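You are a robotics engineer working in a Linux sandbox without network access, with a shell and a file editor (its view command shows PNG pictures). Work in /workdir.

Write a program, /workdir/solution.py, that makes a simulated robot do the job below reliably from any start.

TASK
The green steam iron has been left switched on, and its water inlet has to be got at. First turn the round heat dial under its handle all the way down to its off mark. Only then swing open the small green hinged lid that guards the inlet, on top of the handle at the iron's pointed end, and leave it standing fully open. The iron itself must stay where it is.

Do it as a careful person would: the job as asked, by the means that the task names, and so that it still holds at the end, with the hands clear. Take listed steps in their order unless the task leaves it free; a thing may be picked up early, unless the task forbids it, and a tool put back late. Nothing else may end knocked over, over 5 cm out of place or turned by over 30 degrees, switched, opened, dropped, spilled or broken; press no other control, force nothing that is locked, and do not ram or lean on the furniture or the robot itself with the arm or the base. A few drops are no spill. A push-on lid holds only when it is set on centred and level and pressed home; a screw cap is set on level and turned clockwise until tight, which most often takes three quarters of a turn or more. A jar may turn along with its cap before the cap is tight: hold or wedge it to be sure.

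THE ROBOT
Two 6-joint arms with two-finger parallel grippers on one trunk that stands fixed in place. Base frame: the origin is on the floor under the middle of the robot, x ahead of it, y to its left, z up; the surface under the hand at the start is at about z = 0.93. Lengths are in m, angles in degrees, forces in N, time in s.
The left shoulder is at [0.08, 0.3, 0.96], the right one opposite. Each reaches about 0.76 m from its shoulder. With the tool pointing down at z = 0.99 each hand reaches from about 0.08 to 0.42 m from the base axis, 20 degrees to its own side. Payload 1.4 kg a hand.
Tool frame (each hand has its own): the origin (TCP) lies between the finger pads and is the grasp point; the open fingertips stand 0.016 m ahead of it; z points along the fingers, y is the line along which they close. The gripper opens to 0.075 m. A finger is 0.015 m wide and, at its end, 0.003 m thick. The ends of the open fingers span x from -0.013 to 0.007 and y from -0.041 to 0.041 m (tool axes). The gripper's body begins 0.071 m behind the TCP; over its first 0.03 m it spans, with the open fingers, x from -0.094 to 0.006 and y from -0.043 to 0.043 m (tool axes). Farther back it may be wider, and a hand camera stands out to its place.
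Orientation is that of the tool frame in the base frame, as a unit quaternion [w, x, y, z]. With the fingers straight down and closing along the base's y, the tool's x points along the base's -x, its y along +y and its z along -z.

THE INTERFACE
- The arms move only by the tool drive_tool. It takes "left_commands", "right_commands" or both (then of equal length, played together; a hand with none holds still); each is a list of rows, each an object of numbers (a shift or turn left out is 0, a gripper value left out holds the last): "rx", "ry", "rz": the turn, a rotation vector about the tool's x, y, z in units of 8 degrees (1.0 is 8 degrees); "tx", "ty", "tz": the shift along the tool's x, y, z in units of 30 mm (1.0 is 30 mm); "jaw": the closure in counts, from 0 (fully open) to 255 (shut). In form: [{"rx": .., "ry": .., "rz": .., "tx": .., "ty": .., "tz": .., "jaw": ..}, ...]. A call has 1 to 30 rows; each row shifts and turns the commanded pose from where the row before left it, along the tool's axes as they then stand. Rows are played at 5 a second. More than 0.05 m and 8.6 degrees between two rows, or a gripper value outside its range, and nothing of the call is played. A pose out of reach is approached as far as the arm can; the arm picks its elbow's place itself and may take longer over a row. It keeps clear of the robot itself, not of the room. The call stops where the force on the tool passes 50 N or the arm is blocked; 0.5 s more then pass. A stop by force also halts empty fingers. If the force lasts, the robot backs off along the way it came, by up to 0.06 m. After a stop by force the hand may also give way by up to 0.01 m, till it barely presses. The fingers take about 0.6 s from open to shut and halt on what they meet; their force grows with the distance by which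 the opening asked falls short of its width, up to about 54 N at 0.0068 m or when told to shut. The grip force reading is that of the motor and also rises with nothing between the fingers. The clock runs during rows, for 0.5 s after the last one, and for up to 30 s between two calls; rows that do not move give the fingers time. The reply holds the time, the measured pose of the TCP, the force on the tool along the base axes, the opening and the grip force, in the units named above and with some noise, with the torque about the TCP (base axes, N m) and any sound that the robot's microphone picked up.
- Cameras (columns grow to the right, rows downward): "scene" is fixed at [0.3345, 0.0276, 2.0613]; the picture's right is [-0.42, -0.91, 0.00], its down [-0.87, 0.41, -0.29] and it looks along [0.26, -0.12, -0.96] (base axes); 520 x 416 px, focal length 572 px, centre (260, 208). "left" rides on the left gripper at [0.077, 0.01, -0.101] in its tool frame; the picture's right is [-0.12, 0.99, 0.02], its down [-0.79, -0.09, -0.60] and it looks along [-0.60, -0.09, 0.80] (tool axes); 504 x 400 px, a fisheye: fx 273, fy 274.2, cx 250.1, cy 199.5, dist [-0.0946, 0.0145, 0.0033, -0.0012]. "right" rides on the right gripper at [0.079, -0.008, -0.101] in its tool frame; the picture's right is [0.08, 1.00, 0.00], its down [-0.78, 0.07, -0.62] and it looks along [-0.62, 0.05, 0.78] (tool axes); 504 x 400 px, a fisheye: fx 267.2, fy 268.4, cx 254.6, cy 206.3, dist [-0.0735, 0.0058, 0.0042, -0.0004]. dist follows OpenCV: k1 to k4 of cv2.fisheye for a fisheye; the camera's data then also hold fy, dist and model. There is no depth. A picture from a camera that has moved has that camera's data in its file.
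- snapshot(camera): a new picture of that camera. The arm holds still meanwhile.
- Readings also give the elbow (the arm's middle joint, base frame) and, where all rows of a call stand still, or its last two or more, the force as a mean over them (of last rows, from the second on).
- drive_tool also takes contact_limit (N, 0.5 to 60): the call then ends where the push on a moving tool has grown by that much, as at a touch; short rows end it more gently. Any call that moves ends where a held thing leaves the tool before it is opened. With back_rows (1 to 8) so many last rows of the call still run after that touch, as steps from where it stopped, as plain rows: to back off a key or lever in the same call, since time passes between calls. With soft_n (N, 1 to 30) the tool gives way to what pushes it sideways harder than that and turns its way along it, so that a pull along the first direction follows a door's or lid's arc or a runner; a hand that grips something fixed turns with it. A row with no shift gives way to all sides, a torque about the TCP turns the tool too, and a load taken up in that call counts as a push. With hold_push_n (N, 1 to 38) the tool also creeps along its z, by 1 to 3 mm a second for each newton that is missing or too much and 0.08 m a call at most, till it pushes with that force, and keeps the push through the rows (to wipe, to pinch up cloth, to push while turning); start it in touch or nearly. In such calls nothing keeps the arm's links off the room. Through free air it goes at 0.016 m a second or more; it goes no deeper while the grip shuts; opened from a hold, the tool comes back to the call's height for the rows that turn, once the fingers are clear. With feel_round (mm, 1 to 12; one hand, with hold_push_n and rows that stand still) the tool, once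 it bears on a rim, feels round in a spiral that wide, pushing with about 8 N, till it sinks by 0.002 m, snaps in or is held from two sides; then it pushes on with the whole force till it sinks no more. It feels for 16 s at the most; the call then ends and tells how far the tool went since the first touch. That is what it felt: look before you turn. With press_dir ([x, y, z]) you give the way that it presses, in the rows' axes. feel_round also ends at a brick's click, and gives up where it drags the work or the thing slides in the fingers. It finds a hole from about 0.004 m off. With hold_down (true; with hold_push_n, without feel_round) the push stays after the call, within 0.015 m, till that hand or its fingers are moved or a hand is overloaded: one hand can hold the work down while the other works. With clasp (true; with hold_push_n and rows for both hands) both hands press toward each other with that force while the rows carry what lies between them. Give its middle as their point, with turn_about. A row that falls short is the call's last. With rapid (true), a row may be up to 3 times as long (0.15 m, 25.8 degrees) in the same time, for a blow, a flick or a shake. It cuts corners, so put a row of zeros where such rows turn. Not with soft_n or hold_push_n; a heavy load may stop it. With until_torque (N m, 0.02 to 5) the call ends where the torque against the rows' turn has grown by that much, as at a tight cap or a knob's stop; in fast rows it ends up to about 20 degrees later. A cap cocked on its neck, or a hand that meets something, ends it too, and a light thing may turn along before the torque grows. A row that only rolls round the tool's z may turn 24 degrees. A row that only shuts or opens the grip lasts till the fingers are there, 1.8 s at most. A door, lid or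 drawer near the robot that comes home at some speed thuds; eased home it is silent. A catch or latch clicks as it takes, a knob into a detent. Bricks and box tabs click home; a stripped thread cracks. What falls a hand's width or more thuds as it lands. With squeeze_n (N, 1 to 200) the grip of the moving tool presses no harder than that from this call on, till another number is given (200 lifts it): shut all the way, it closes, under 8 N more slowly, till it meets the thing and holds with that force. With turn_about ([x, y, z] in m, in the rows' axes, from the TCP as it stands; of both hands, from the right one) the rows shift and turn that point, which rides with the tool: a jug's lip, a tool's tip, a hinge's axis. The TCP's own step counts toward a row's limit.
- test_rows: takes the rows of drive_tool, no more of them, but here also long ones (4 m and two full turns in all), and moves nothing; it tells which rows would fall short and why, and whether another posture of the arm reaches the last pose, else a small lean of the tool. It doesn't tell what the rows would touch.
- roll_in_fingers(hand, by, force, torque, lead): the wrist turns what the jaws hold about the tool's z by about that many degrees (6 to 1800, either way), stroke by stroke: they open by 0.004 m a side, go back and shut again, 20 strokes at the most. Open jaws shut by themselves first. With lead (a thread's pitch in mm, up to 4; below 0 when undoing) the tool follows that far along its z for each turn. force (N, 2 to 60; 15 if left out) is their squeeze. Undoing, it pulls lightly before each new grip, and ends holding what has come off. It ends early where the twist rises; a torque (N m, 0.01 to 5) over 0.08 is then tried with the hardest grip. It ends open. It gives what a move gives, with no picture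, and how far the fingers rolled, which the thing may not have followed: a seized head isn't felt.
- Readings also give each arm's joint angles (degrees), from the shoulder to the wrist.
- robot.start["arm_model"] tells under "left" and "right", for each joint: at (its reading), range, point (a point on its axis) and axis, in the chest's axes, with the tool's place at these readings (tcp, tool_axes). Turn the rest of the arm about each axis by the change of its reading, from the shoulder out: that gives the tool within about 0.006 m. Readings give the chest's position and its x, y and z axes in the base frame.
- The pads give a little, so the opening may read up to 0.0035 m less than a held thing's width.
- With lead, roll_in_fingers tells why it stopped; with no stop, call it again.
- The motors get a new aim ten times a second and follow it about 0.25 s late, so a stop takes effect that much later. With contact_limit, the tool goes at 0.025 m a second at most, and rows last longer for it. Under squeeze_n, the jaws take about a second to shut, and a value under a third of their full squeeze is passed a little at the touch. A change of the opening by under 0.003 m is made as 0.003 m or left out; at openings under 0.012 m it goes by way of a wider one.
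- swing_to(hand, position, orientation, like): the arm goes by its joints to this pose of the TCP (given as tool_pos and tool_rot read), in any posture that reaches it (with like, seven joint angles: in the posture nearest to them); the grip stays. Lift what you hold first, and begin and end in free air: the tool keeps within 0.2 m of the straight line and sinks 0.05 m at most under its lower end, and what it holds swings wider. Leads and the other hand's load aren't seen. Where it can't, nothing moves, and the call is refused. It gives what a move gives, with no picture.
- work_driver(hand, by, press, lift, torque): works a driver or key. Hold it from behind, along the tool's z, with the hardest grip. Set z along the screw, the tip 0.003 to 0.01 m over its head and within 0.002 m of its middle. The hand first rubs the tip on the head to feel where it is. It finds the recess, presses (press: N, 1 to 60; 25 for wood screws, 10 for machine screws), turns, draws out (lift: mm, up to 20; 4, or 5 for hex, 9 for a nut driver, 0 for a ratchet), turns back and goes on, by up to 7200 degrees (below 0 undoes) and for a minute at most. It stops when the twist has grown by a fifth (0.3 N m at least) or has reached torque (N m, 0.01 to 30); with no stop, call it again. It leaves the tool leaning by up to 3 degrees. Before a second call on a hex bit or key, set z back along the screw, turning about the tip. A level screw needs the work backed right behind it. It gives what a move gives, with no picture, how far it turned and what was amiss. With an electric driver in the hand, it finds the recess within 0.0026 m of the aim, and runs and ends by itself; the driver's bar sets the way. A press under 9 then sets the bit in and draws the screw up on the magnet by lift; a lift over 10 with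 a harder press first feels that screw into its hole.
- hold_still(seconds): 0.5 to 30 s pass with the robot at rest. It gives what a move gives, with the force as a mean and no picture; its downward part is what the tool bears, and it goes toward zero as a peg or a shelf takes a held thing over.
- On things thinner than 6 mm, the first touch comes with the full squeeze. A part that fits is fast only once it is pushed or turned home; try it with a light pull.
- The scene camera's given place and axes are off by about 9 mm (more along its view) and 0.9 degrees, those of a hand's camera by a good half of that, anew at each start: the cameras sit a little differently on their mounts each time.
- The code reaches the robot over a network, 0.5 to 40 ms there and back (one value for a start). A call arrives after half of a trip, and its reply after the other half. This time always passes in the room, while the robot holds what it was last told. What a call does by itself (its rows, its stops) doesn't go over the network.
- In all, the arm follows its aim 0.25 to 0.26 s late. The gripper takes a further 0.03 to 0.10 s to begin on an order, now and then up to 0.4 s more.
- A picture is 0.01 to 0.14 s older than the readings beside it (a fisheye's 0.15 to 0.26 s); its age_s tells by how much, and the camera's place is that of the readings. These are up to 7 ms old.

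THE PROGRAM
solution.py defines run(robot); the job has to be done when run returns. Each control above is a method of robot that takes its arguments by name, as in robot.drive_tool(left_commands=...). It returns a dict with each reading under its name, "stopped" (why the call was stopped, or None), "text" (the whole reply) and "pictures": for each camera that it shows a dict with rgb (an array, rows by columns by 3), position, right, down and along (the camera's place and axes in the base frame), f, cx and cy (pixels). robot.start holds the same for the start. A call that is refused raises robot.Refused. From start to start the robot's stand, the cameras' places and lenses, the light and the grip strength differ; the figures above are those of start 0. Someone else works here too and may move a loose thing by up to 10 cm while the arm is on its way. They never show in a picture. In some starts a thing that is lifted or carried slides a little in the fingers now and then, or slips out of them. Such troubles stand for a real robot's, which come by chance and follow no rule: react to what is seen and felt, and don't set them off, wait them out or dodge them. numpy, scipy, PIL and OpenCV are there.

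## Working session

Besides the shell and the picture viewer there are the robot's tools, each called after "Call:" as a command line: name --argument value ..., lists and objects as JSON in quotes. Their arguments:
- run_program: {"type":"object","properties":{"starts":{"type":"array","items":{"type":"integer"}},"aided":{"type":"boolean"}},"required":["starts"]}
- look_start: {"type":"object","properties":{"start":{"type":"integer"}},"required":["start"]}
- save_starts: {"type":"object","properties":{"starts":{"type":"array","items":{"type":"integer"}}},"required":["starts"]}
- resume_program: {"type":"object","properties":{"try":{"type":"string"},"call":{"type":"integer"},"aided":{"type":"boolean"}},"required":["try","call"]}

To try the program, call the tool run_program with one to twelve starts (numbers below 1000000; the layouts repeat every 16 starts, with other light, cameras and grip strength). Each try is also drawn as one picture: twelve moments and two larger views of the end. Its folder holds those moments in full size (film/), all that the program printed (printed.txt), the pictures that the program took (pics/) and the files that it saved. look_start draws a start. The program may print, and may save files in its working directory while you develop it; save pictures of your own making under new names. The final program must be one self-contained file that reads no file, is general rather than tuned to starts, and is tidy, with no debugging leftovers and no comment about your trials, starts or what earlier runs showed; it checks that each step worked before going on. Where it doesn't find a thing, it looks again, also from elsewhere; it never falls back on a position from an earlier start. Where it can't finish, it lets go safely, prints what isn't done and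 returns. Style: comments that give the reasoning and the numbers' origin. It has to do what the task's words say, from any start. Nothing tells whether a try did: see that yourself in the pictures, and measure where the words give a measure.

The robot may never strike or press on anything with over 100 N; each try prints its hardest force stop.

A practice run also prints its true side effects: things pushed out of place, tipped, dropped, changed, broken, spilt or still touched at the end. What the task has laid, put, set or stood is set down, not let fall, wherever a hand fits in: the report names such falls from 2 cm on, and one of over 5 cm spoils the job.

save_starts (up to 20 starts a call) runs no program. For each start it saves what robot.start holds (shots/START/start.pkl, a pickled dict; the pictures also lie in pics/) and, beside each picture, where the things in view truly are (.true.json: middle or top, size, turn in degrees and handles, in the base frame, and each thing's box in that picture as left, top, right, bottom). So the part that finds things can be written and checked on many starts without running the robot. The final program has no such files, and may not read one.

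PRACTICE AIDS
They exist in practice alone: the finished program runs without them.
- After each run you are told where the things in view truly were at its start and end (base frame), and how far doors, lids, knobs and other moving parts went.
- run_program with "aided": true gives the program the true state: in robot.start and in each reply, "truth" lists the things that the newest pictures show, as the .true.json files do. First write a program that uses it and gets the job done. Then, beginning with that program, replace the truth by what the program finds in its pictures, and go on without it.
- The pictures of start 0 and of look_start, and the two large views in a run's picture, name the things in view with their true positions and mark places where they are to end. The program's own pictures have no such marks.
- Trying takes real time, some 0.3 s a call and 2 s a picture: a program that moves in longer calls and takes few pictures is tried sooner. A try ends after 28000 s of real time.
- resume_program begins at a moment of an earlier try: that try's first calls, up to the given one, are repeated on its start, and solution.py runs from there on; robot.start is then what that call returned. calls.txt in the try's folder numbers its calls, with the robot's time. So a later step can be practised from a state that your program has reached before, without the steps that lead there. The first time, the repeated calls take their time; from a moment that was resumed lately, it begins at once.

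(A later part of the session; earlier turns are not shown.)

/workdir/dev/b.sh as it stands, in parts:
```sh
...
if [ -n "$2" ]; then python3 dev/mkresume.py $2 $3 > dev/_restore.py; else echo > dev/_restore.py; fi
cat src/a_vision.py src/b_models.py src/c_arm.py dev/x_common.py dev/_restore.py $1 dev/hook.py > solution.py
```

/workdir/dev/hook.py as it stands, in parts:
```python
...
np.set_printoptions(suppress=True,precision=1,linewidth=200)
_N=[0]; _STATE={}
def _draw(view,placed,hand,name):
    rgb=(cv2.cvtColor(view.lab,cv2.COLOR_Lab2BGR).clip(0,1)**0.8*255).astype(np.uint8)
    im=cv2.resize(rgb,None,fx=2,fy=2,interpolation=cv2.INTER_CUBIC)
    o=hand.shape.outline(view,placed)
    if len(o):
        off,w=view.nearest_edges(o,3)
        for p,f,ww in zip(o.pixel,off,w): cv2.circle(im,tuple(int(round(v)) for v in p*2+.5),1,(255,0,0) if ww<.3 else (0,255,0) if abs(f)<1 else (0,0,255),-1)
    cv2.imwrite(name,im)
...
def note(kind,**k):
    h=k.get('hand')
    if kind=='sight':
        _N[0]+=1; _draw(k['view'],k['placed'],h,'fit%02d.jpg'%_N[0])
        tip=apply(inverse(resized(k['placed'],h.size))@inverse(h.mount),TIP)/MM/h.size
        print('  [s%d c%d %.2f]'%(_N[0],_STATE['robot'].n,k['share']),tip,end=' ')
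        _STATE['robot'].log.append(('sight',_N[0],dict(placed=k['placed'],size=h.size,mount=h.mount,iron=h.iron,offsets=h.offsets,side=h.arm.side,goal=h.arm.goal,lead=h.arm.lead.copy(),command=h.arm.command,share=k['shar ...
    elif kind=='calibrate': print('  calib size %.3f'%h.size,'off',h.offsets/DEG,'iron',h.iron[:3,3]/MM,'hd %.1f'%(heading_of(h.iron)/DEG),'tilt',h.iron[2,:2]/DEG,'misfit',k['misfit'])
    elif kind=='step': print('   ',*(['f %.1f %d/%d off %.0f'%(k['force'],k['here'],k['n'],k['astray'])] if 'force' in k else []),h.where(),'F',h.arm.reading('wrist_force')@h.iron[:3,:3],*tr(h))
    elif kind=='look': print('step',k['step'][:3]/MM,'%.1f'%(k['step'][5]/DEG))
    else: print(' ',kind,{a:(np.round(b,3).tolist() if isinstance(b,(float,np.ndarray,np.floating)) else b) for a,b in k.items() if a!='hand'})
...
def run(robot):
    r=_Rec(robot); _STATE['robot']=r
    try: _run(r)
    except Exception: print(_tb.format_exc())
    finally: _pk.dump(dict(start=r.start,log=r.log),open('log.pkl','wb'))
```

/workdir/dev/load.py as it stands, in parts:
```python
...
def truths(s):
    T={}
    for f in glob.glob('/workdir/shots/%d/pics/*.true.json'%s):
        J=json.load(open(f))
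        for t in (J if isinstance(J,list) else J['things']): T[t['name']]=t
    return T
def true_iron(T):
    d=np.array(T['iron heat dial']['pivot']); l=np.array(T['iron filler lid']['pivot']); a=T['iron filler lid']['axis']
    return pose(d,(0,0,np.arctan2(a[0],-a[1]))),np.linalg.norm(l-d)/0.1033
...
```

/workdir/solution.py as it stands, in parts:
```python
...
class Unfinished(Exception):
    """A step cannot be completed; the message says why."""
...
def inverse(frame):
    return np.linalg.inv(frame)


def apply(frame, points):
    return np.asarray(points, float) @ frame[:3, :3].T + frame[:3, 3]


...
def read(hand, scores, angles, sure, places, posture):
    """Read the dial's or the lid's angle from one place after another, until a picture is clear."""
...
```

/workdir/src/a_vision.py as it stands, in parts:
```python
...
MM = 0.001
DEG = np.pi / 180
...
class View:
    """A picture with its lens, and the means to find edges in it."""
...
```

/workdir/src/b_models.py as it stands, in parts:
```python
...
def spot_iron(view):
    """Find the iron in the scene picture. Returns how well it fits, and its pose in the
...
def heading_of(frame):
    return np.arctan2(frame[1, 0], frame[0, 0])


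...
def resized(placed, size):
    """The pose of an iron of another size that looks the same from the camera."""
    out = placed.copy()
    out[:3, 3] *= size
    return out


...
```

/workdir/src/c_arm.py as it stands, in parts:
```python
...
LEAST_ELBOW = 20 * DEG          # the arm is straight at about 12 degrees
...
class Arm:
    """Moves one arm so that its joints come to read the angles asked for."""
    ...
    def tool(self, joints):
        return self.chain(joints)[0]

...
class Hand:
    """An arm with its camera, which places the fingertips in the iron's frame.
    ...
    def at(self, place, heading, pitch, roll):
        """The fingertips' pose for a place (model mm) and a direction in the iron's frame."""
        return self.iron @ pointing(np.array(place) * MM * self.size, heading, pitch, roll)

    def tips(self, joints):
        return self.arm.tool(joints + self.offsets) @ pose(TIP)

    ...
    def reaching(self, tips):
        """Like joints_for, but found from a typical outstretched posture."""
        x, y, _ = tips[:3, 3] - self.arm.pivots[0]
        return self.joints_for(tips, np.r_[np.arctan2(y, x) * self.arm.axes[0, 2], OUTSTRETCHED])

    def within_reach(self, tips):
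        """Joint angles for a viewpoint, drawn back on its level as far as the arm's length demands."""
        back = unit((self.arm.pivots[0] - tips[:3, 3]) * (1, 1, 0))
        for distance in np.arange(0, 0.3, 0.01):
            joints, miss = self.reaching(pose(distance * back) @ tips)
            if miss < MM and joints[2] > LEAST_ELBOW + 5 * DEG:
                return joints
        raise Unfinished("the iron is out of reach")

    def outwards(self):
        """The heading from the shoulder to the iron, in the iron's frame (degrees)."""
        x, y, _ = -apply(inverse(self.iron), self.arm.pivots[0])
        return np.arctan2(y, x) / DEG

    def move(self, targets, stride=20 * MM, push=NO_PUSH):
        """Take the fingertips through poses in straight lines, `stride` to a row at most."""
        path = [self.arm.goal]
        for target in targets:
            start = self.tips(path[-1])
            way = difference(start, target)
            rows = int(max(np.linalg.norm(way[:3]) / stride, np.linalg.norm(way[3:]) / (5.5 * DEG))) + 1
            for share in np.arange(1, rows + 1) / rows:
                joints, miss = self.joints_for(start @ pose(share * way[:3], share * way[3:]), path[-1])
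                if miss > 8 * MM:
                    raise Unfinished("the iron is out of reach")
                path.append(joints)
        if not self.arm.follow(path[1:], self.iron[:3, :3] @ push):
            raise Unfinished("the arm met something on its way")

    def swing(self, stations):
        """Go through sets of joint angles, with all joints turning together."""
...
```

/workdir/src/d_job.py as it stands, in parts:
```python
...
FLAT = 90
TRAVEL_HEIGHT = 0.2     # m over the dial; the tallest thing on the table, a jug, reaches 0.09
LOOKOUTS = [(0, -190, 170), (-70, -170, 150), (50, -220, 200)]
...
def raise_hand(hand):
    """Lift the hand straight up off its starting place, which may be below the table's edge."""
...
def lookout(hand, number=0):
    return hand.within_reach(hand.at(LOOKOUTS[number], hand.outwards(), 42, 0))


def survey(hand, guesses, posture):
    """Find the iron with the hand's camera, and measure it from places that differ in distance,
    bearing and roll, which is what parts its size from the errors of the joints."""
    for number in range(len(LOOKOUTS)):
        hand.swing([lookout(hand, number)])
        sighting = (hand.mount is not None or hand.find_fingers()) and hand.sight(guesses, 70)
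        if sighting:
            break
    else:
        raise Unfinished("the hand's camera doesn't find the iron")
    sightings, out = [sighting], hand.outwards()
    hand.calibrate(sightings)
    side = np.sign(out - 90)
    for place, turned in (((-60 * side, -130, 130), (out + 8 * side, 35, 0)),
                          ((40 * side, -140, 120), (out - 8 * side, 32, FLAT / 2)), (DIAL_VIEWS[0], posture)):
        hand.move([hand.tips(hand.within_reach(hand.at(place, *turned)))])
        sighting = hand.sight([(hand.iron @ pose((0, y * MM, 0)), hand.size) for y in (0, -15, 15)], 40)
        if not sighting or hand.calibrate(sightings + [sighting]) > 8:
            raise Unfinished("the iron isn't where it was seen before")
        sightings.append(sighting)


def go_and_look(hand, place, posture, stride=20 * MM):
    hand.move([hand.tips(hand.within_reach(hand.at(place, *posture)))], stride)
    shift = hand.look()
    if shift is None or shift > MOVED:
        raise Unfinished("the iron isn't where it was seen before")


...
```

View /workdir/runs/010_start0/film.png

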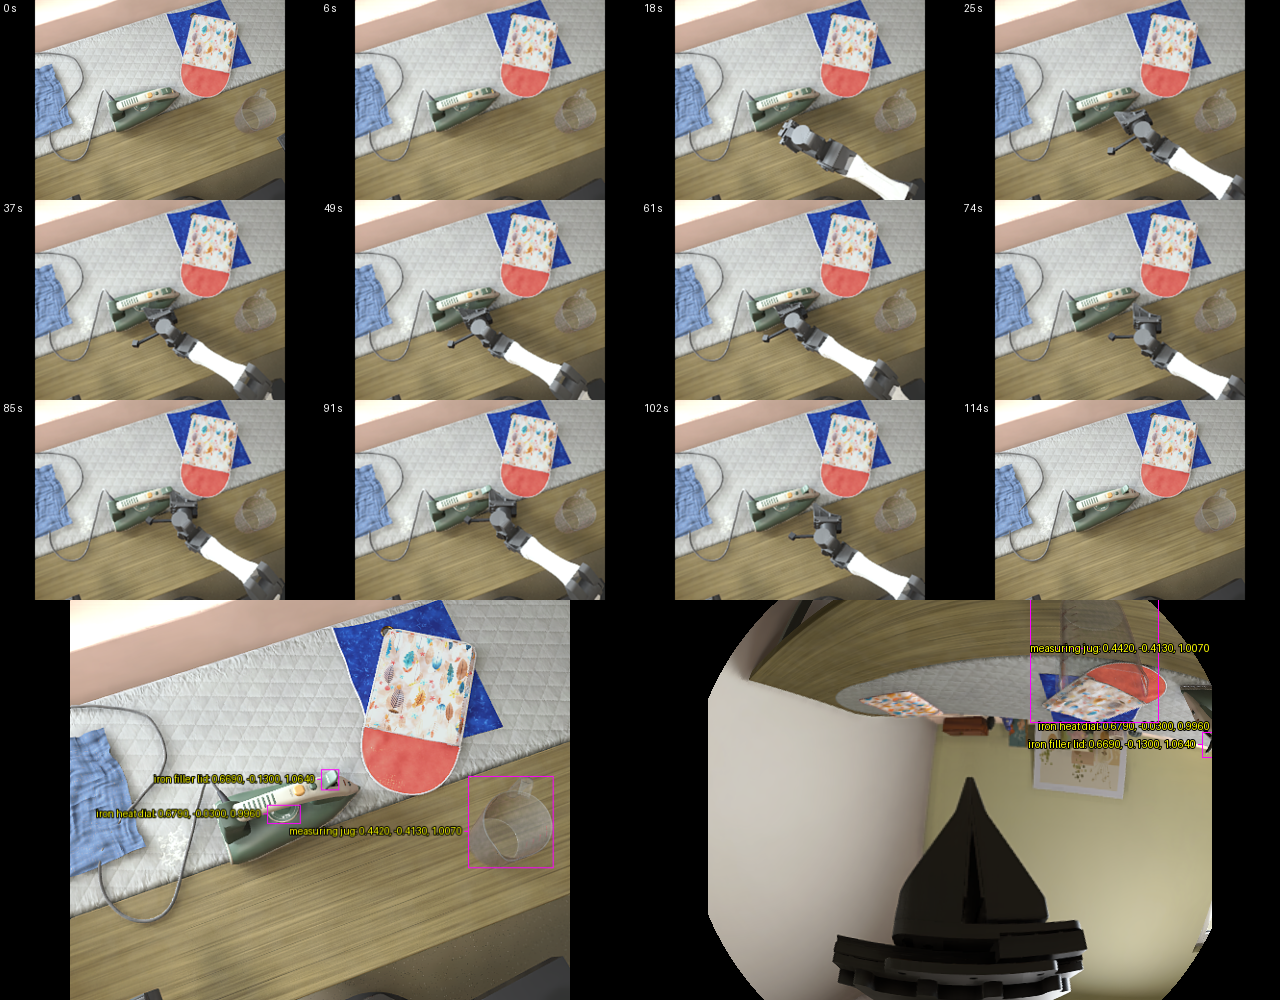

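```bash
cd /workdir && head -40 runs/010_start1/printed.txt | cut -c1-220; python - <<'E'
p='/workdir/dev/hook.py'; s=open(p).read()
s=s.replace("_N=[0]; _STATE={}","_N=[0]; _STATE={}\n_TR=open('trace.txt','w')\ndef _p(*a,**k): print(*a,**k,file=_TR,flush=True)")
head,rest=s.split("def _draw",1)
rest=rest.replace("print(","_p(").replace("except Exception: _p(_tb.format_exc())","except Exception: print(_tb.format_exc())")
rest=rest.replace("    h=k.get('hand')\n","    h=k.get('hand')\n    if kind=='TROUBLE': print(kind,k)\n")
open(p,'w').write(head+"def _draw"+rest)
E
cat src/*.py dev/hook.py > solution.py
```

```text
  scene {'share': 0.868}
  [s1 c8 0.78] [  -1.9 -186.4  115.4]   calib size 0.951 off [-0.  -0.  -0.  -0.3  0.6 -1.3] iron [698.9  48.  908.7] hd -96.6 tilt [-0. -0.] misfit [0.1]
  [s2 c10 0.74] [ -37.3 -150.2  130.5]   calib size 0.898 off [-0.   0.  -0.  -0.3  0.8 -1. ] iron [682.2  44.  915.1] hd -97.2 tilt [-0. -0.] misfit [0.6 0.7]
  [s3 c12 0.79] [  39.3 -143.5  116.2]   calib size 0.892 off [-0.   0.   0.1 -0.3  0.2 -1.4] iron [680.7  46.3 914.8] hd -96.3 tilt [-0. -0.] misfit [0.9 0.9 0.7]
  [s4 c14 0.75] [ 35.  -68.6  65.5]   calib size 0.900 off [ 0.  -0.   0.2 -0.2  0.1 -1.3] iron [681.9  46.6 912.3] hd -96.1 tilt [-0.1 -0.1] misfit [1.1 1.1 0.8 1.4]
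  posture {'side': 'right', 'posture': (95, 23, 90)}
  [s5 c16 0.78] [ 35.8 -70.3  61.1] step [ 0.5  0.1 -0.9] -0.2
  read {'angle': 90.0, 'score': 0.293, 'truth': [90.0, 15.0]}
  [s6 c19 0.68] [  4.7 -25.5  20.8] step [-0.2  0.1 -0.1] 0.2
    f 0.0 2/61 off 1 [  2.5 -25.9   8.9] F [ 3.9 -4.7 11.8] 87.9 14.9 [0.682, 0.047, 0.911]
    f 0.4 4/61 off 1 [  0.3 -26.    8.7] F [ 5.3 -4.5 11.1] 84.0 14.9 [0.682, 0.047, 0.911]
    f 0.8 7/61 off 1 [ -2.4 -25.1   9. ] F [ 2.7 -2.7 11.3] 77.5 14.9 [0.682, 0.047, 0.911]
    f 1.0 10/61 off 1 [ -5.  -24.7   8.8] F [ 5.5 -5.5 11.1] 72.8 14.9 [0.682, 0.047, 0.911]
    f 1.2 12/61 off 2 [ -6.9 -23.4   8.9] F [ 5.  -3.1 11.1] 67.0 14.9 [0.682, 0.047, 0.911]
    f 1.6 14/61 off 2 [ -8.8 -22.9   8.8] F [ 3.7 -3.1 10.5] 63.4 14.9 [0.682, 0.047, 0.911]
    f 2.0 17/61 off 2 [-10.8 -21.3   9. ] F [ 3.2 -3.2  9.9] 57.3 14.9 [0.682, 0.047, 0.911]
    f 2.2 19/61 off 3 [-12.3 -20.1   8.7] F [ 5.  -4.8 10.5] 53.4 14.9 [0.682, 0.047, 0.911]
    f 2.6 23/61 off 2 [-15.7 -17.9   9. ] F [ 4.8 -3.  10.5] 44.7 14.9 [0.682, 0.047, 0.911]
    f 2.6 26/61 off 3 [-17.2 -15.6   9. ] F [ 2.9 -5.7 10.5] 37.3 14.9 [0.682, 0.047, 0.911]
    f 2.8 29/61 off 4 [-18.2 -13.2   8.9] F [ 3.1 -5.2 11.2] 31.2 14.9 [0.682, 0.047, 0.911]
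    f 3.0 33/61 off 4 [-19.7  -9.8   9.1] F [ 3.  -5.7 11.3] 23.2 14.9 [0.682, 0.047, 0.911]
    f 3.0 38/61 off 4 [-21.1  -6.1   9.1] F [ 3.4 -5.4 10.7] 14.5 14.9 [0.682, 0.047, 0.911]
    f 2.8 46/61 off 5 [-21.3   0.2   9.1] F [ 3.2 -7.5  9.6] -0.0 14.9 [0.682, 0.047, 0.911]
    f 1.4 49/61 off 3 [-22.7   3.3   9.2] F [ 4.4 -7.7 11.5] -0.0 14.9 [0.682, 0.047, 0.911]
    f 1.6 52/61 off 2 [-23.4   6.2   9.3] F [ 4.1 -6.6 11.8] -0.0 14.9 [0.682, 0.047, 0.911]
    f 1.8 53/61 off 2 [-23.1   6.8   9.2] F [ 3.6 -9.1 11.8] -0.0 14.9 [0.682, 0.047, 0.911]
    f 2.4 53/61 off 2 [-23.1   6.8   9.3] F [ 0.6 -5.8 12.3] -0.0 14.8 [0.682, 0.047, 0.911]
    f 3.2 53/61 off 3 [-22.6   7.    8.9] F [ 1.7 -9.2 12.2] -0.0 14.8 [0.682, 0.047, 0.911]
  [s7 c45 0.75] [ 31.4 -72.1  56.9] step [1.3 0.2 0.4] -0.2
  read {'angle': 0.0, 'score': 0.297, 'truth': [0.0, 14.8]}
  posture {'side': 'right', 'posture': (70, 15, 90)}
  [s8 c47 0.80] [120.3 -65.   53.9] step [-0.5 -1.5 -1.2] -0.1
  read {'angle': 14.0, 'score': 0.503, 'truth': [0.0, 14.8]}
  [s9 c50 0.78] [143.9  -8.5  35.2] step [0.9 0.1 0.3] 0.7
    [141.5  -3.7  27.5] F [ 2.4 -3.9  0.6] 0.0 14.8 [0.682, 0.047, 0.911]
    f 0.0 1/45 off 2 [132.1  -2.1  34.6] F [-0.9  1.1 -2.7] 0.0 17.5 [0.682, 0.047, 0.911]
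    f 0.4 3/45 off 2 [132.2  -2.1  36.4] F [ 1.6 -0.1 -3. ] 0.0 20.7 [0.682, 0.047, 0.911]
    f 0.6 6/45 off 3 [132.4  -2.   41.4] F [ 0.5  0.9 -2.1] 0.0 28.9 [0.682, 0.047, 0.911]
    f 0.8 10/45 off 3 [131.3  -2.   46.1] F [ 1.   0.5 -2.5] 0.0 36.3 [0.682, 0.047, 0.911]
    f 0.8 16/45 off 2 [128.4  -1.4  52.7] F [ 1.  -0.1 -2.2] 0.0 49.3 [0.682, 0.047, 0.911]
```

Call:
run_program --starts '[2,3,4,5,6,7,8]' --aided true

```text
start 2: the program ran to its end; ended at 105 s after 68 calls; force stops 0; side effects: none; picture: runs/011_start2/film.png
truly, at the start (base frame, m): iron heat dial middle [0.715, -0.021, 0.971], turned to 90.0 degrees (shut 0.0, open 270.0); iron filler lid middle [0.712, -0.127, 1.015], turned to 15.0 degrees (shut 0.0, open 85.0); measuring jug middle [0.515, -0.431, 0.982], turned 137.0 degrees; mobile phone middle [0.474, 0.621, 0.912], turned -88.0 degrees
truly, at the end (base frame, m): iron heat dial middle [0.715, -0.021, 0.971], turned to 0.1 degrees (shut 0.0, open 270.0); iron filler lid middle [0.713, -0.12, 1.037], turned to 85.0 degrees (shut 0.0, open 85.0); measuring jug middle [0.515, -0.431, 0.982], turned 137.0 degrees; mobile phone middle [0.474, 0.621, 0.912], turned -88.0 degrees
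truly, parts that move: iron heat dial turns from 0 (shut) to 270 (open) degrees: 90 at the start, -0 to 90 on the way, 0.1 at the end; iron filler lid turns from 0 (shut) to 85 (open) degrees: 15 at the start, 14.8 to 85 on the way, 85 at the end; iron steam button slides from 0 (shut) to 5 (open) mm: -0 at the start, -0 to -0 on the way, -0 at the end; iron spray button slides from 0 (shut) to 5 (open) mm: -0 at the start, -0 to -0 on the way, -0 at the end
The dial is off and the lid stands fully open.

start 3: the program ran to its end; ended at 121 s after 75 calls; force stops 0; side effects: none; picture: runs/011_start3/film.png
truly, at the start (base frame, m): iron heat dial middle [0.682, -0.014, 0.965], turned to 90.0 degrees (shut 0.0, open 270.0); iron filler lid middle [0.679, -0.12, 1.009], turned to 15.0 degrees (shut 0.0, open 85.0); measuring jug middle [0.468, -0.415, 0.976], turned 32.0 degrees
truly, at the end (base frame, m): iron heat dial middle [0.683, -0.014, 0.965], turned to 0.0 degrees (shut 0.0, open 270.0); iron filler lid middle [0.679, -0.112, 1.031], turned to 85.0 degrees (shut 0.0, open 85.0); measuring jug middle [0.468, -0.415, 0.976], turned 32.0 degrees
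truly, parts that move: iron heat dial turns from 0 (shut) to 270 (open) degrees: 90 at the start, -0 to 90.1 on the way, 0 at the end; iron filler lid turns from 0 (shut) to 85 (open) degrees: 15 at the start, 14.8 to 85 on the way, 85 at the end; iron steam button slides from 0 (shut) to 5 (open) mm: -0 at the start, -0 to -0 on the way, -0 at the end; iron spray button slides from 0 (shut) to 5 (open) mm: -0 at the start, -0 to -0 on the way, -0 at the end
The dial is off and the lid stands fully open.

start 4: the program ran to its end; ended at 117 s after 79 calls; force stops 0; side effects: none; picture: runs/011_start4/film.png
truly, at the start (base frame, m): iron heat dial middle [0.652, 0.044, 0.879], turned to 90.0 degrees (shut 0.0, open 270.0); iron filler lid middle [0.656, -0.053, 0.92], turned to 15.0 degrees (shut 0.0, open 85.0); measuring jug middle [0.497, -0.381, 0.89], turned 75.0 degrees; mobile phone middle [0.418, 0.604, 0.825], turned -59.0 degrees; steam iron middle [0.653, 0.028, 0.88], turned -88.0 degrees; iron cord middle [0.778, 0.29, 0.856]; iron steam button middle [0.653, 0.009, 0.936], slid to -0.0 (shut 0.0, open 0.004); iron spray button middle [0.654, -0.017, 0.931], slid to -0.0 (shut 0.0, open 0.004); lining piece middle [0.797, 0.43, 0.822], its own corners [[0.645, 0.53, 0.822], [0.672, 0.308, 0.822], [0.94, 0.339, 0.824], [0.915, 0.555, 0.822]], 96% lying open
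truly, at the end (base frame, m): iron heat dial middle [0.653, 0.044, 0.879], turned to 0.0 degrees (shut 0.0, open 270.0); iron filler lid middle [0.656, -0.046, 0.94], turned to 85.0 degrees (shut 0.0, open 85.0); measuring jug middle [0.497, -0.381, 0.89], turned 75.0 degrees; mobile phone middle [0.418, 0.604, 0.825], turned -59.0 degrees; steam iron middle [0.653, 0.028, 0.88], turned -88.0 degrees; iron cord middle [0.78, 0.291, 0.856]; iron steam button middle [0.654, 0.009, 0.936], slid to -0.0 (shut 0.0, open 0.004); iron spray button middle [0.655, -0.017, 0.931], slid to -0.0 (shut 0.0, open 0.004); lining piece middle [0.797, 0.43, 0.822], its own corners [[0.645, 0.53, 0.822], [0.672, 0.308, 0.822], [0.94, 0.339, 0.824], [0.915, 0.555, 0.822]], 96% lying open
truly, parts that move: iron heat dial turns from 0 (shut) to 270 (open) degrees: 90 at the start, 0 to 90 on the way, 0 at the end; iron filler lid turns from 0 (shut) to 85 (open) degrees: 15 at the start, 14.8 to 85 on the way, 85 at the end; iron steam button slides from 0 (shut) to 4 (open) mm: -0 at the start, -0 to -0 on the way, -0 at the end; iron spray button slides from 0 (shut) to 4 (open) mm: -0 at the start, -0 to -0 on the way, -0 at the end
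The dial is off and the lid stands fully open.

start 5: the program ran to its end; ended at 116 s after 79 calls; force stops 0; side effects: none; picture: runs/011_start5/film.png
truly, at the start (base frame, m): iron heat dial middle [0.7, 0.062, 0.893], turned to 90.0 degrees (shut 0.0, open 270.0); iron filler lid middle [0.707, -0.036, 0.934], turned to 15.0 degrees (shut 0.0, open 85.0); measuring jug middle [0.53, -0.356, 0.903], turned 21.0 degrees; steam iron middle [0.701, 0.046, 0.893], turned -86.0 degrees; mobile phone middle [0.46, 0.695, 0.838], turned -82.0 degrees; iron steam button middle [0.703, 0.027, 0.95], slid to -0.0 (shut 0.0, open 0.004); iron cord middle [0.821, 0.306, 0.868]; iron spray button middle [0.705, 0.0, 0.945], slid to -0.0 (shut 0.0, open 0.004)
truly, at the end (base frame, m): iron heat dial middle [0.701, 0.062, 0.893], turned to 0.0 degrees (shut 0.0, open 270.0); iron filler lid middle [0.707, -0.029, 0.954], turned to 85.0 degrees (shut 0.0, open 85.0); measuring jug middle [0.53, -0.356, 0.903], turned 21.0 degrees; steam iron middle [0.701, 0.046, 0.893], turned -86.0 degrees; mobile phone middle [0.46, 0.695, 0.838], turned -82.0 degrees; iron steam button middle [0.703, 0.027, 0.95], slid to -0.0 (shut 0.0, open 0.004); iron cord middle [0.819, 0.307, 0.87]; iron spray button middle [0.705, 0.0, 0.945], slid to -0.0 (shut 0.0, open 0.004)
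truly, parts that move: iron heat dial turns from 0 (shut) to 270 (open) degrees: 90 at the start, -0 to 90 on the way, 0 at the end; iron filler lid turns from 0 (shut) to 85 (open) degrees: 15 at the start, 14.8 to 85 on the way, 85 at the end; iron steam button slides from 0 (shut) to 4 (open) mm: -0 at the start, -0 to -0 on the way, -0 at the end; iron spray button slides from 0 (shut) to 4 (open) mm: -0 at the start, -0 to -0 on the way, -0 at the end
The dial is off and the lid stands fully open.

start 6: the program ran to its end; ended at 119 s after 74 calls; force stops 0; side effects: none; picture: runs/011_start6/film.png
truly, at the start (base frame, m): iron heat dial middle [0.677, -0.048, 0.987], turned to 90.0 degrees (shut 0.0, open 270.0); iron filler lid middle [0.673, -0.156, 1.031], turned to 15.0 degrees (shut 0.0, open 85.0); measuring jug middle [0.457, -0.495, 0.998], turned 163.0 degrees; mobile phone middle [0.495, 0.59, 0.927], turned -132.0 degrees
truly, at the end (base frame, m): iron heat dial middle [0.677, -0.049, 0.987], turned to 0.0 degrees (shut 0.0, open 270.0); iron filler lid middle [0.673, -0.148, 1.054], turned to 85.0 degrees (shut 0.0, open 85.0); measuring jug middle [0.457, -0.495, 0.998], turned 163.0 degrees; mobile phone middle [0.495, 0.59, 0.927], turned -132.0 degrees
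truly, parts that move: iron heat dial turns from 0 (shut) to 270 (open) degrees: 90 at the start, -0 to 90 on the way, 0 at the end; iron filler lid turns from 0 (shut) to 85 (open) degrees: 15 at the start, 14.8 to 85 on the way, 85 at the end; iron steam button slides from 0 (shut) to 5 (open) mm: -0 at the start, -0 to -0 on the way, -0 at the end; iron spray button slides from 0 (shut) to 5 (open) mm: -0 at the start, -0 to -0 on the way, -0 at the end
The dial is off and the lid stands fully open.

start 7: the program ran to its end; ended at 5 s after 2 calls; force stops 0; side effects: none; picture: runs/011_start7/film.png
truly, at the start (base frame, m): iron heat dial middle [0.202, -0.835, 1.012], turned to 90.0 degrees (shut 0.0, open 270.0); iron filler lid middle [0.092, -0.841, 1.058], turned to 15.0 degrees (shut 0.0, open 85.0)
truly, at the end (base frame, m): iron heat dial middle [0.202, -0.835, 1.012], turned to 90.0 degrees (shut 0.0, open 270.0); iron filler lid middle [0.092, -0.841, 1.058], turned to 15.0 degrees (shut 0.0, open 85.0)
truly, parts that move: iron heat dial turns from 0 (shut) to 270 (open) degrees: 90 at the start, 90 to 90 on the way, 90 at the end; iron filler lid turns from 0 (shut) to 85 (open) degrees: 15 at the start, 15 to 15 on the way, 15 at the end
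TROUBLE {'why': 'the iron is out of reach'}
The dial isn't off, so the lid was left alone: the iron is out of reach.

start 8: the program ran to its end; ended at 114 s after 71 calls; force stops 0; side effects: none; picture: runs/011_start8/film.png
truly, at the start (base frame, m): iron heat dial middle [0.697, -0.048, 0.966], turned to 90.0 degrees (shut 0.0, open 270.0); iron filler lid middle [0.685, -0.154, 1.01], turned to 15.0 degrees (shut 0.0, open 85.0)
truly, at the end (base frame, m): iron heat dial middle [0.697, -0.048, 0.966], turned to 0.0 degrees (shut 0.0, open 270.0); iron filler lid middle [0.686, -0.146, 1.032], turned to 85.0 degrees (shut 0.0, open 85.0)
truly, parts that move: iron heat dial turns from 0 (shut) to 270 (open) degrees: 90 at the start, -0 to 90 on the way, 0 at the end; iron filler lid turns from 0 (shut) to 85 (open) degrees: 15 at the start, 14.8 to 85 on the way, 85 at the end; iron steam button slides from 0 (shut) to 5 (open) mm: -0 at the start, -0 to -0 on the way, -0 at the end; iron spray button slides from 0 (shut) to 5 (open) mm: -0 at the start, -0 to -0 on the way, -0 at the end
The dial is off and the lid stands fully open.
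```

```bash
cd /workdir && cat runs/011_start7/trace.txt; cat runs/011_start7/calls.txt | cut -c1-200; ls runs/011_start7/pics; cat > /tmp/a.py <<'E'
exec(open('dev/load.py').read())
L=pickle.load(open('runs/011_start7/log.pkl','rb'))
pic=L['log'][0][2]['pictures']['scene']; v=View(pic); sh,pl=spot_iron(v); print(sh, (v.frame@resized(pl,.95))[:3,3], heading_of(v.frame@pl)/DEG)
class R: pass
r=R(); r.start=L['start']; h=Hand(Arm(r,'right')); h.iron=v.frame@resized(pl,.95)
print(h.outwards())
t=h.at(LOOKOUTS[0],h.outwards(),42,0); print(t); q,m=h.reaching(t); print(q/DEG,m, h.arm.low/DEG,h.arm.high/DEG)
E
python /tmp/a.py
```

```text
  scene {'share': 0.904}
  TROUBLE {'why': 'the iron is out of reach'}
1 0.0 s snapshot
2 5.3 s drive_tool
000_left.json
000_left.png
000_right.json
000_right.png
000_scene.json
000_scene.png
001_scene.json
001_scene.png
0.9041308229516266 [ 0.21 -0.8   1.09] -177.54101065789385
103.83165495484211
[[-0.19  0.96  0.21  0.2 ]
 [ 0.64  0.28 -0.71 -0.62]
 [-0.74 -0.   -0.67  1.25]
 [ 0.    0.    0.    1.  ]]
[-63.57   8.21  34.61  87.    97.52   6.5 ] 0.006220139652986424 [-147.  -87.   20.  -87.    3. -117.] [172. 117. 174.  87. 177. 117.]
```

View /workdir/runs/011_start7/film.png

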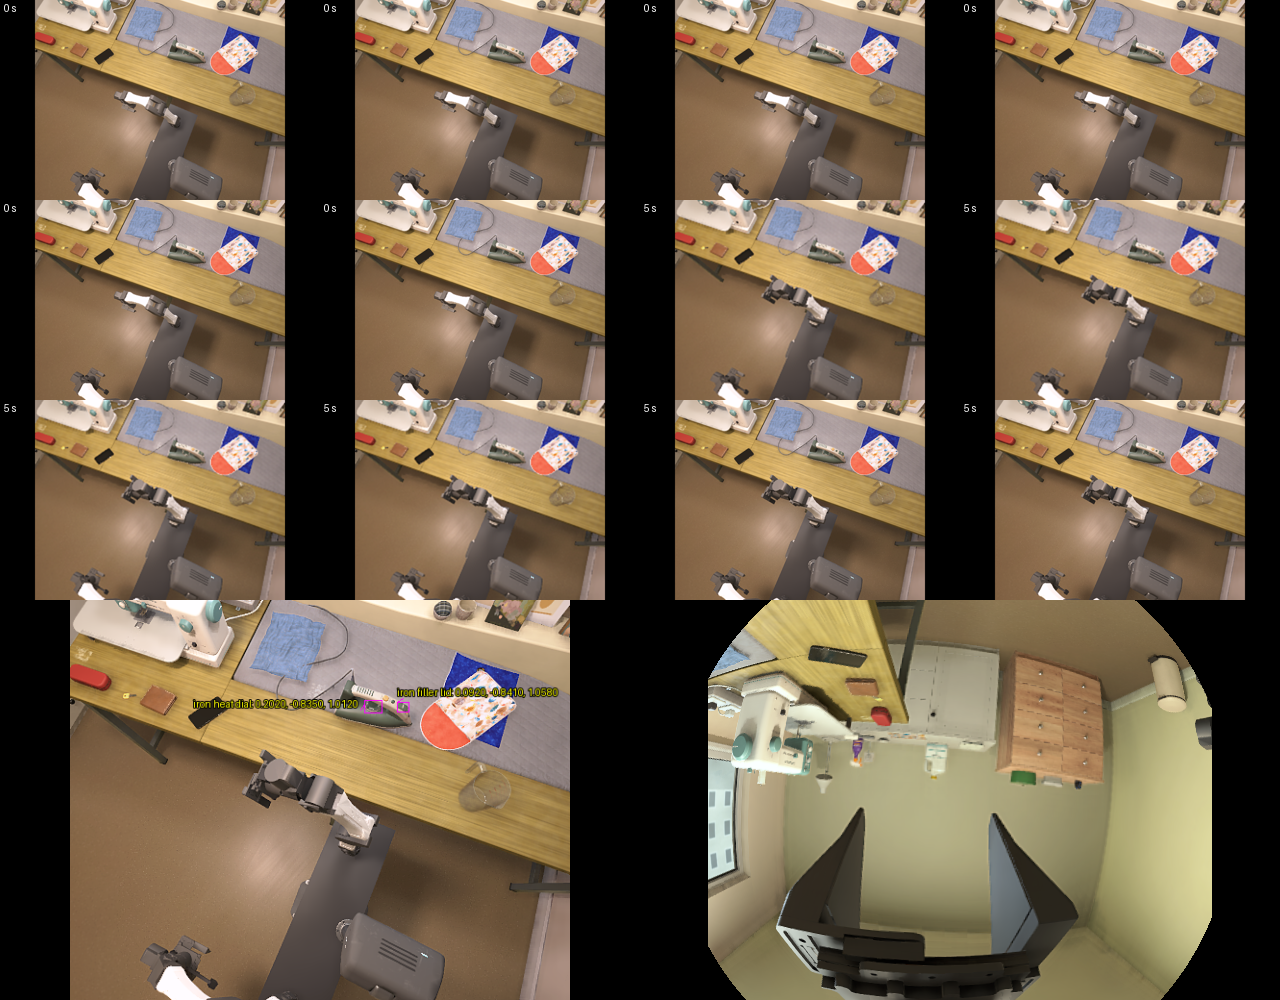

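```bash
cd /workdir && cat dev/t_scene.py; cat > dev/t_scene2.py <<'E'
exec(open('dev/load.py').read())
import os
out={}
for s in map(int,sys.argv[1:]):
    st=pickle.load(open('shots/%d/start.pkl'%s,'rb')); T=truths(s); I,sc=true_iron(T); v=View(st['pictures']['scene']); t=time.time(); sh,pl=spot_iron(v)
    eff=np.linalg.norm(I[:3,3]-v.frame[:3,3])/np.linalg.norm(pl[:3,3]); E=v.frame@resized(pl,.95)
    print(s,'share %.2f size %.3f eff %.3f'%(sh,sc,eff),'err',(E[:3,3]-I[:3,3])/MM,'hd %.1f'%((heading_of(E)-heading_of(I))/DEG),'z %.3f'%I[2,3],'%.1fs'%(time.time()-t),T['iron heat dial']['now'],T['iron filler lid']['now'])
    pickle.dump((v.frame,pl),open('shots/%d/spot.pkl'%s,'wb'))
E
python dev/t_scene2.py $(seq 0 19)
```

```text
import sys,pickle,json,time,glob
exec(open('src/a_vision.py').read()+open('src/b_models.py').read())
np.set_printoptions(suppress=True,precision=3,linewidth=170)
for s in sys.argv[1:]:
    d=pickle.load(open(f'shots/{s}/start.pkl','rb')); T={t['name']:t for t in json.load(open(f'shots/{s}/pics/000_scene.true.json'))['things']}
    c=np.array(T['iron heat dial']['pivot']); l=np.array(T['iron filler lid']['handles'][0]); sc=np.linalg.norm(l-c)/0.1365
    v=View(d['pictures']['scene']); t=time.time(); sh,P=spot_iron(v); W=v.frame@resized(P,sc)
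    print(s,'share %.2f'%sh,'sc %.3f'%sc,'err',W[:3,3]-c,'yaw %.1f'%((np.degrees(heading_of(W)-np.arctan2(*(l-c)[1::-1]))+180)%360-180),'t %.1f'%(time.time()-t),flush=True)
0 share 0.69 size 0.998 eff 0.966 err [-30.43  -8.04  10.03] hd -1.1 z 0.994 0.8s 90.0 15.0
1 share 0.87 size 0.917 eff 0.899 err [ 18.36   0.83 -56.11] hd -0.3 z 0.911 0.7s 90.0 15.0
2 share 0.88 size 0.981 eff 0.965 err [-5.61  1.79 16.19] hd -1.1 z 0.969 1.2s 90.0 15.0
3 share 0.84 size 0.968 eff 0.976 err [-12.29  -5.65  27.33] hd -1.3 z 0.963 0.7s 90.0 15.0
4 share 0.91 size 0.890 eff 0.892 err [ 18.61   9.7  -66.78] hd -1.0 z 0.878 0.7s 90.0 15.0
5 share 0.86 size 0.905 eff 0.890 err [ 50.09  11.37 -57.41] hd -0.7 z 0.891 0.7s 90.0 15.0
6 share 0.87 size 0.982 eff 0.976 err [-30.41  12.39  28.83] hd -1.6 z 0.985 0.7s 90.0 15.0
7 share 0.89 size 1.004 eff 1.014 err [ 4.77 36.45 81.56] hd -1.1 z 1.010 1.1s 90.0 15.0
8 share 0.74 size 0.973 eff 0.982 err [-10.52 -17.76  35.57] hd -0.9 z 0.964 1.3s 90.0 15.0
9 share 0.84 size 0.890 eff 0.863 err [ 56.57 -18.64 -94.3 ] hd -1.8 z 0.884 0.7s 90.0 15.0
10 share 0.88 size 0.915 eff 0.908 err [ 39.97  -8.28 -38.2 ] hd 0.2 z 0.910 0.7s 90.0 15.0
11 share 0.91 size 1.003 eff 0.982 err [-23.83   6.95  30.44] hd 0.5 z 0.994 0.6s 90.0 15.0
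12 share 0.85 size 0.912 eff 0.905 err [  7.03  11.44 -54.36] hd -0.5 z 0.903 0.7s 90.0 15.0
13 share 0.92 size 0.984 eff 0.978 err [-26.5  -11.07  23.69] hd -0.0 z 0.987 0.8s 90.0 15.0
14 share 0.91 size 0.976 eff 0.977 err [-15.94 -10.53  39.52] hd -0.5 z 0.974 0.7s 90.0 15.0
15 share 0.91 size 1.004 eff 0.992 err [-18.71  -1.12  44.71] hd 0.3 z 1.005 1.2s 90.0 15.0
16 share 0.35 size 0.998 eff 0.957 err [12.44  6.18 10.17] hd -0.6 z 0.994 3.5s 90.0 15.0
17 share 0.87 size 0.917 eff 0.911 err [  7.11  -7.45 -49.17] hd -0.9 z 0.911 1.2s 90.0 15.0
18 share 0.83 size 0.981 eff 0.967 err [ 5.2   9.58 23.65] hd -0.7 z 0.969 0.7s 90.0 15.0
19 share 0.87 size 0.968 eff 0.985 err [ -1.93 -12.07  40.03] hd 0.4 z 0.963 0.8s 90.0 15.0
```

```bash
cd /workdir && python - <<'E'
p='src/c_arm.py'; s=open(p).read()
old=s[s.index("    def within_reach(self"):s.index("    def outwards(self")]
s=s.replace(old,"")
new='''    def viewpoint(self, place, heading, pitch, roll):
        """Joint angles for a look, from as much farther off and flatter as the arm's reach demands."""
        back = -10 * np.array([np.cos(self.outwards() * DEG), np.sin(self.outwards() * DEG), 0])
        for step in range(30):
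            joints, miss = self.reaching(self.at(place + step * back, heading, pitch - step, roll))
            if miss < MM and joints[2] > LEAST_ELBOW + 5 * DEG:
                return joints
        raise Unfinished("the iron is out of reach")

'''
s=s.replace("    def move(self, targets",new+"    def move(self, targets")
open(p,'w').write(s)
p='src/d_job.py'; s=open(p).read()
s=s.replace("hand.within_reach(hand.at(LOOKOUTS[number], hand.outwards(), 42, 0))","hand.viewpoint(LOOKOUTS[number], hand.outwards(), 42, 0)")
s=s.replace("hand.within_reach(hand.at(place, *turned))","hand.viewpoint(place, *turned)")
s=s.replace("hand.within_reach(hand.at(place, *posture))","hand.viewpoint(place, *posture)")
s=s.replace("TRAVEL_HEIGHT = 0.2     # m over the dial; the tallest thing on the table, a jug, reaches 0.09","# The tallest thing on the table, a jug, reaches 0.09 m over the dial, and the scene picture alone\n# gives the dial's height only to 0.1 m.\nTRAVEL_HEIGHT = 0.24")
open(p,'w').write(s)
E
cat > dev/t_paths.py <<'E'
# offline check of lift and swing paths
exec(open('dev/load.py').read())
class R: pass
for s in range(20):
  for side in ('right','left')[:int(sys.argv[1])]:
    r=R(); r.start=pickle.load(open('shots/%d/start.pkl'%s,'rb')); T=truths(s); I,sc=true_iron(T); fr,pl=pickle.load(open('shots/%d/spot.pkl'%s,'rb'))
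    h=Hand(Arm(r,side)); h.iron=fr@resized(pl,.95); P=[]
    if np.linalg.norm(I[:3,3]-h.arm.pivots[0])>.85: continue
    def follow(path,push=0): P.extend(path); h.arm.goal=path[-1]; return True
    h.arm.follow=follow; t0=h.tips(h.arm.goal)[:3,3]
    raise_hand(h); A=np.array([h.tips(q)[:3,3] for q in P]); n=len(P)
    q=lookout(h); h.swing([q]); B=np.array([h.tips(q)[:3,3] for q in P]); C=np.array([apply(h.arm.tool(q),(.09,0,-.105)) for q in P])
    for k in (1,2): lookout(h,k)
    j=np.array(T['measuring jug']['middle']) if 'measuring jug' in T else np.full(3,np.nan)
    def gap(X): return np.hypot(np.maximum(np.linalg.norm(X[:,:2]-j[:2],axis=1)-.09,0),np.maximum(X[:,2]-I[2,3]-.09*sc,0)).min()/MM
    print(s,side[0],'drift %.0f'%(np.linalg.norm(A[:,:2]-t0[:2],axis=1).max()/MM),np.round(h.raised/DEG),'min z tip %.0f cam %.0f'%((B[n:,2].min()-I[2,3])/MM,(C[n:,2].min()-I[2,3])/MM),'look',np.round(apply(inverse(I),B[-1])/MM),'pitch %.0f'%(np.arcsin(-h.tips(q)[2,2])/DEG),'jug gap %.0f %.0f'%(gap(B),gap(C)))
E
python dev/t_paths.py 1; cat src/*.py dev/hook.py > solution.py
```

```text
Traceback (most recent call last):
  File "/workdir/dev/t_paths.py", line 14, in <module>
    j=np.array(T['measuring jug']['middle']) if 'measuring jug' in T else np.full(3,np.nan)
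               ~~~~~~~~~~~~~~~~~~^^^^^^^^^^
KeyError: 'middle'
```

```bash
cd /workdir && python - <<'E'
exec(open('dev/load.py').read())
print(truths(0)['measuring jug'])
E
```

```text
{'name': 'measuring jug', 'centre': [0.442, -0.413, 1.007], 'size': [0.184, 0.127, 0.154], 'yaw': -46.0, 'tilt': 0, 'foot_top_z': [0.93, 1.084], 'handles': [[0.501, -0.475, 1.015]], 'box': [-29, 239, 7, 316]}
```

```bash
cd /workdir && sed -i "s/\['middle'\]/['centre']/" dev/t_paths.py && python dev/t_paths.py 1
```

```text
0 r drift 1 [-48. -15.  58.  87.  81.  -7.] min z tip 172 cam 181 look [  12. -218.  172.] pitch 41 jug gap 122 173
1 r drift 1 [-0.  1. 77. 73. 90.  0.] min z tip 105 cam 117 look [  -4. -162.  105.] pitch 42 jug gap nan nan
2 r drift 2 [  1. -18.  65.  83.  90.   0.] min z tip 178 cam 182 look [   7. -212.  178.] pitch 39 jug gap 159 240
3 r drift 1 [-47. -17.  62.  85.  82.  -7.] min z tip 189 cam 198 look [   6. -201.  189.] pitch 41 jug gap 144 198
4 r drift 0 [  0. -22. 105.  67.  90.   0.] min z tip 95 cam 107 look [ -12. -161.   95.] pitch 42 jug gap 117 205
5 r drift 1 [ -0. -20.  99.  71.  90.   0.] min z tip 104 cam 116 look [ -10. -130.  104.] pitch 42 jug gap 137 199
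6 r drift 1 [-49. -17.  58.  84.  79.  -7.] min z tip 190 cam 200 look [ -12. -220.  190.] pitch 41 jug gap 132 231Traceback (most recent call last):
  File "/workdir/dev/t_paths.py", line 13, in <module>
    for k in (1,2): lookout(h,k)
                    ~~~~~~~^^^^^
  File "<string>", line 791, in lookout
  File "<string>", line 642, in viewpoint
Unfinished: the iron is out of reach
```

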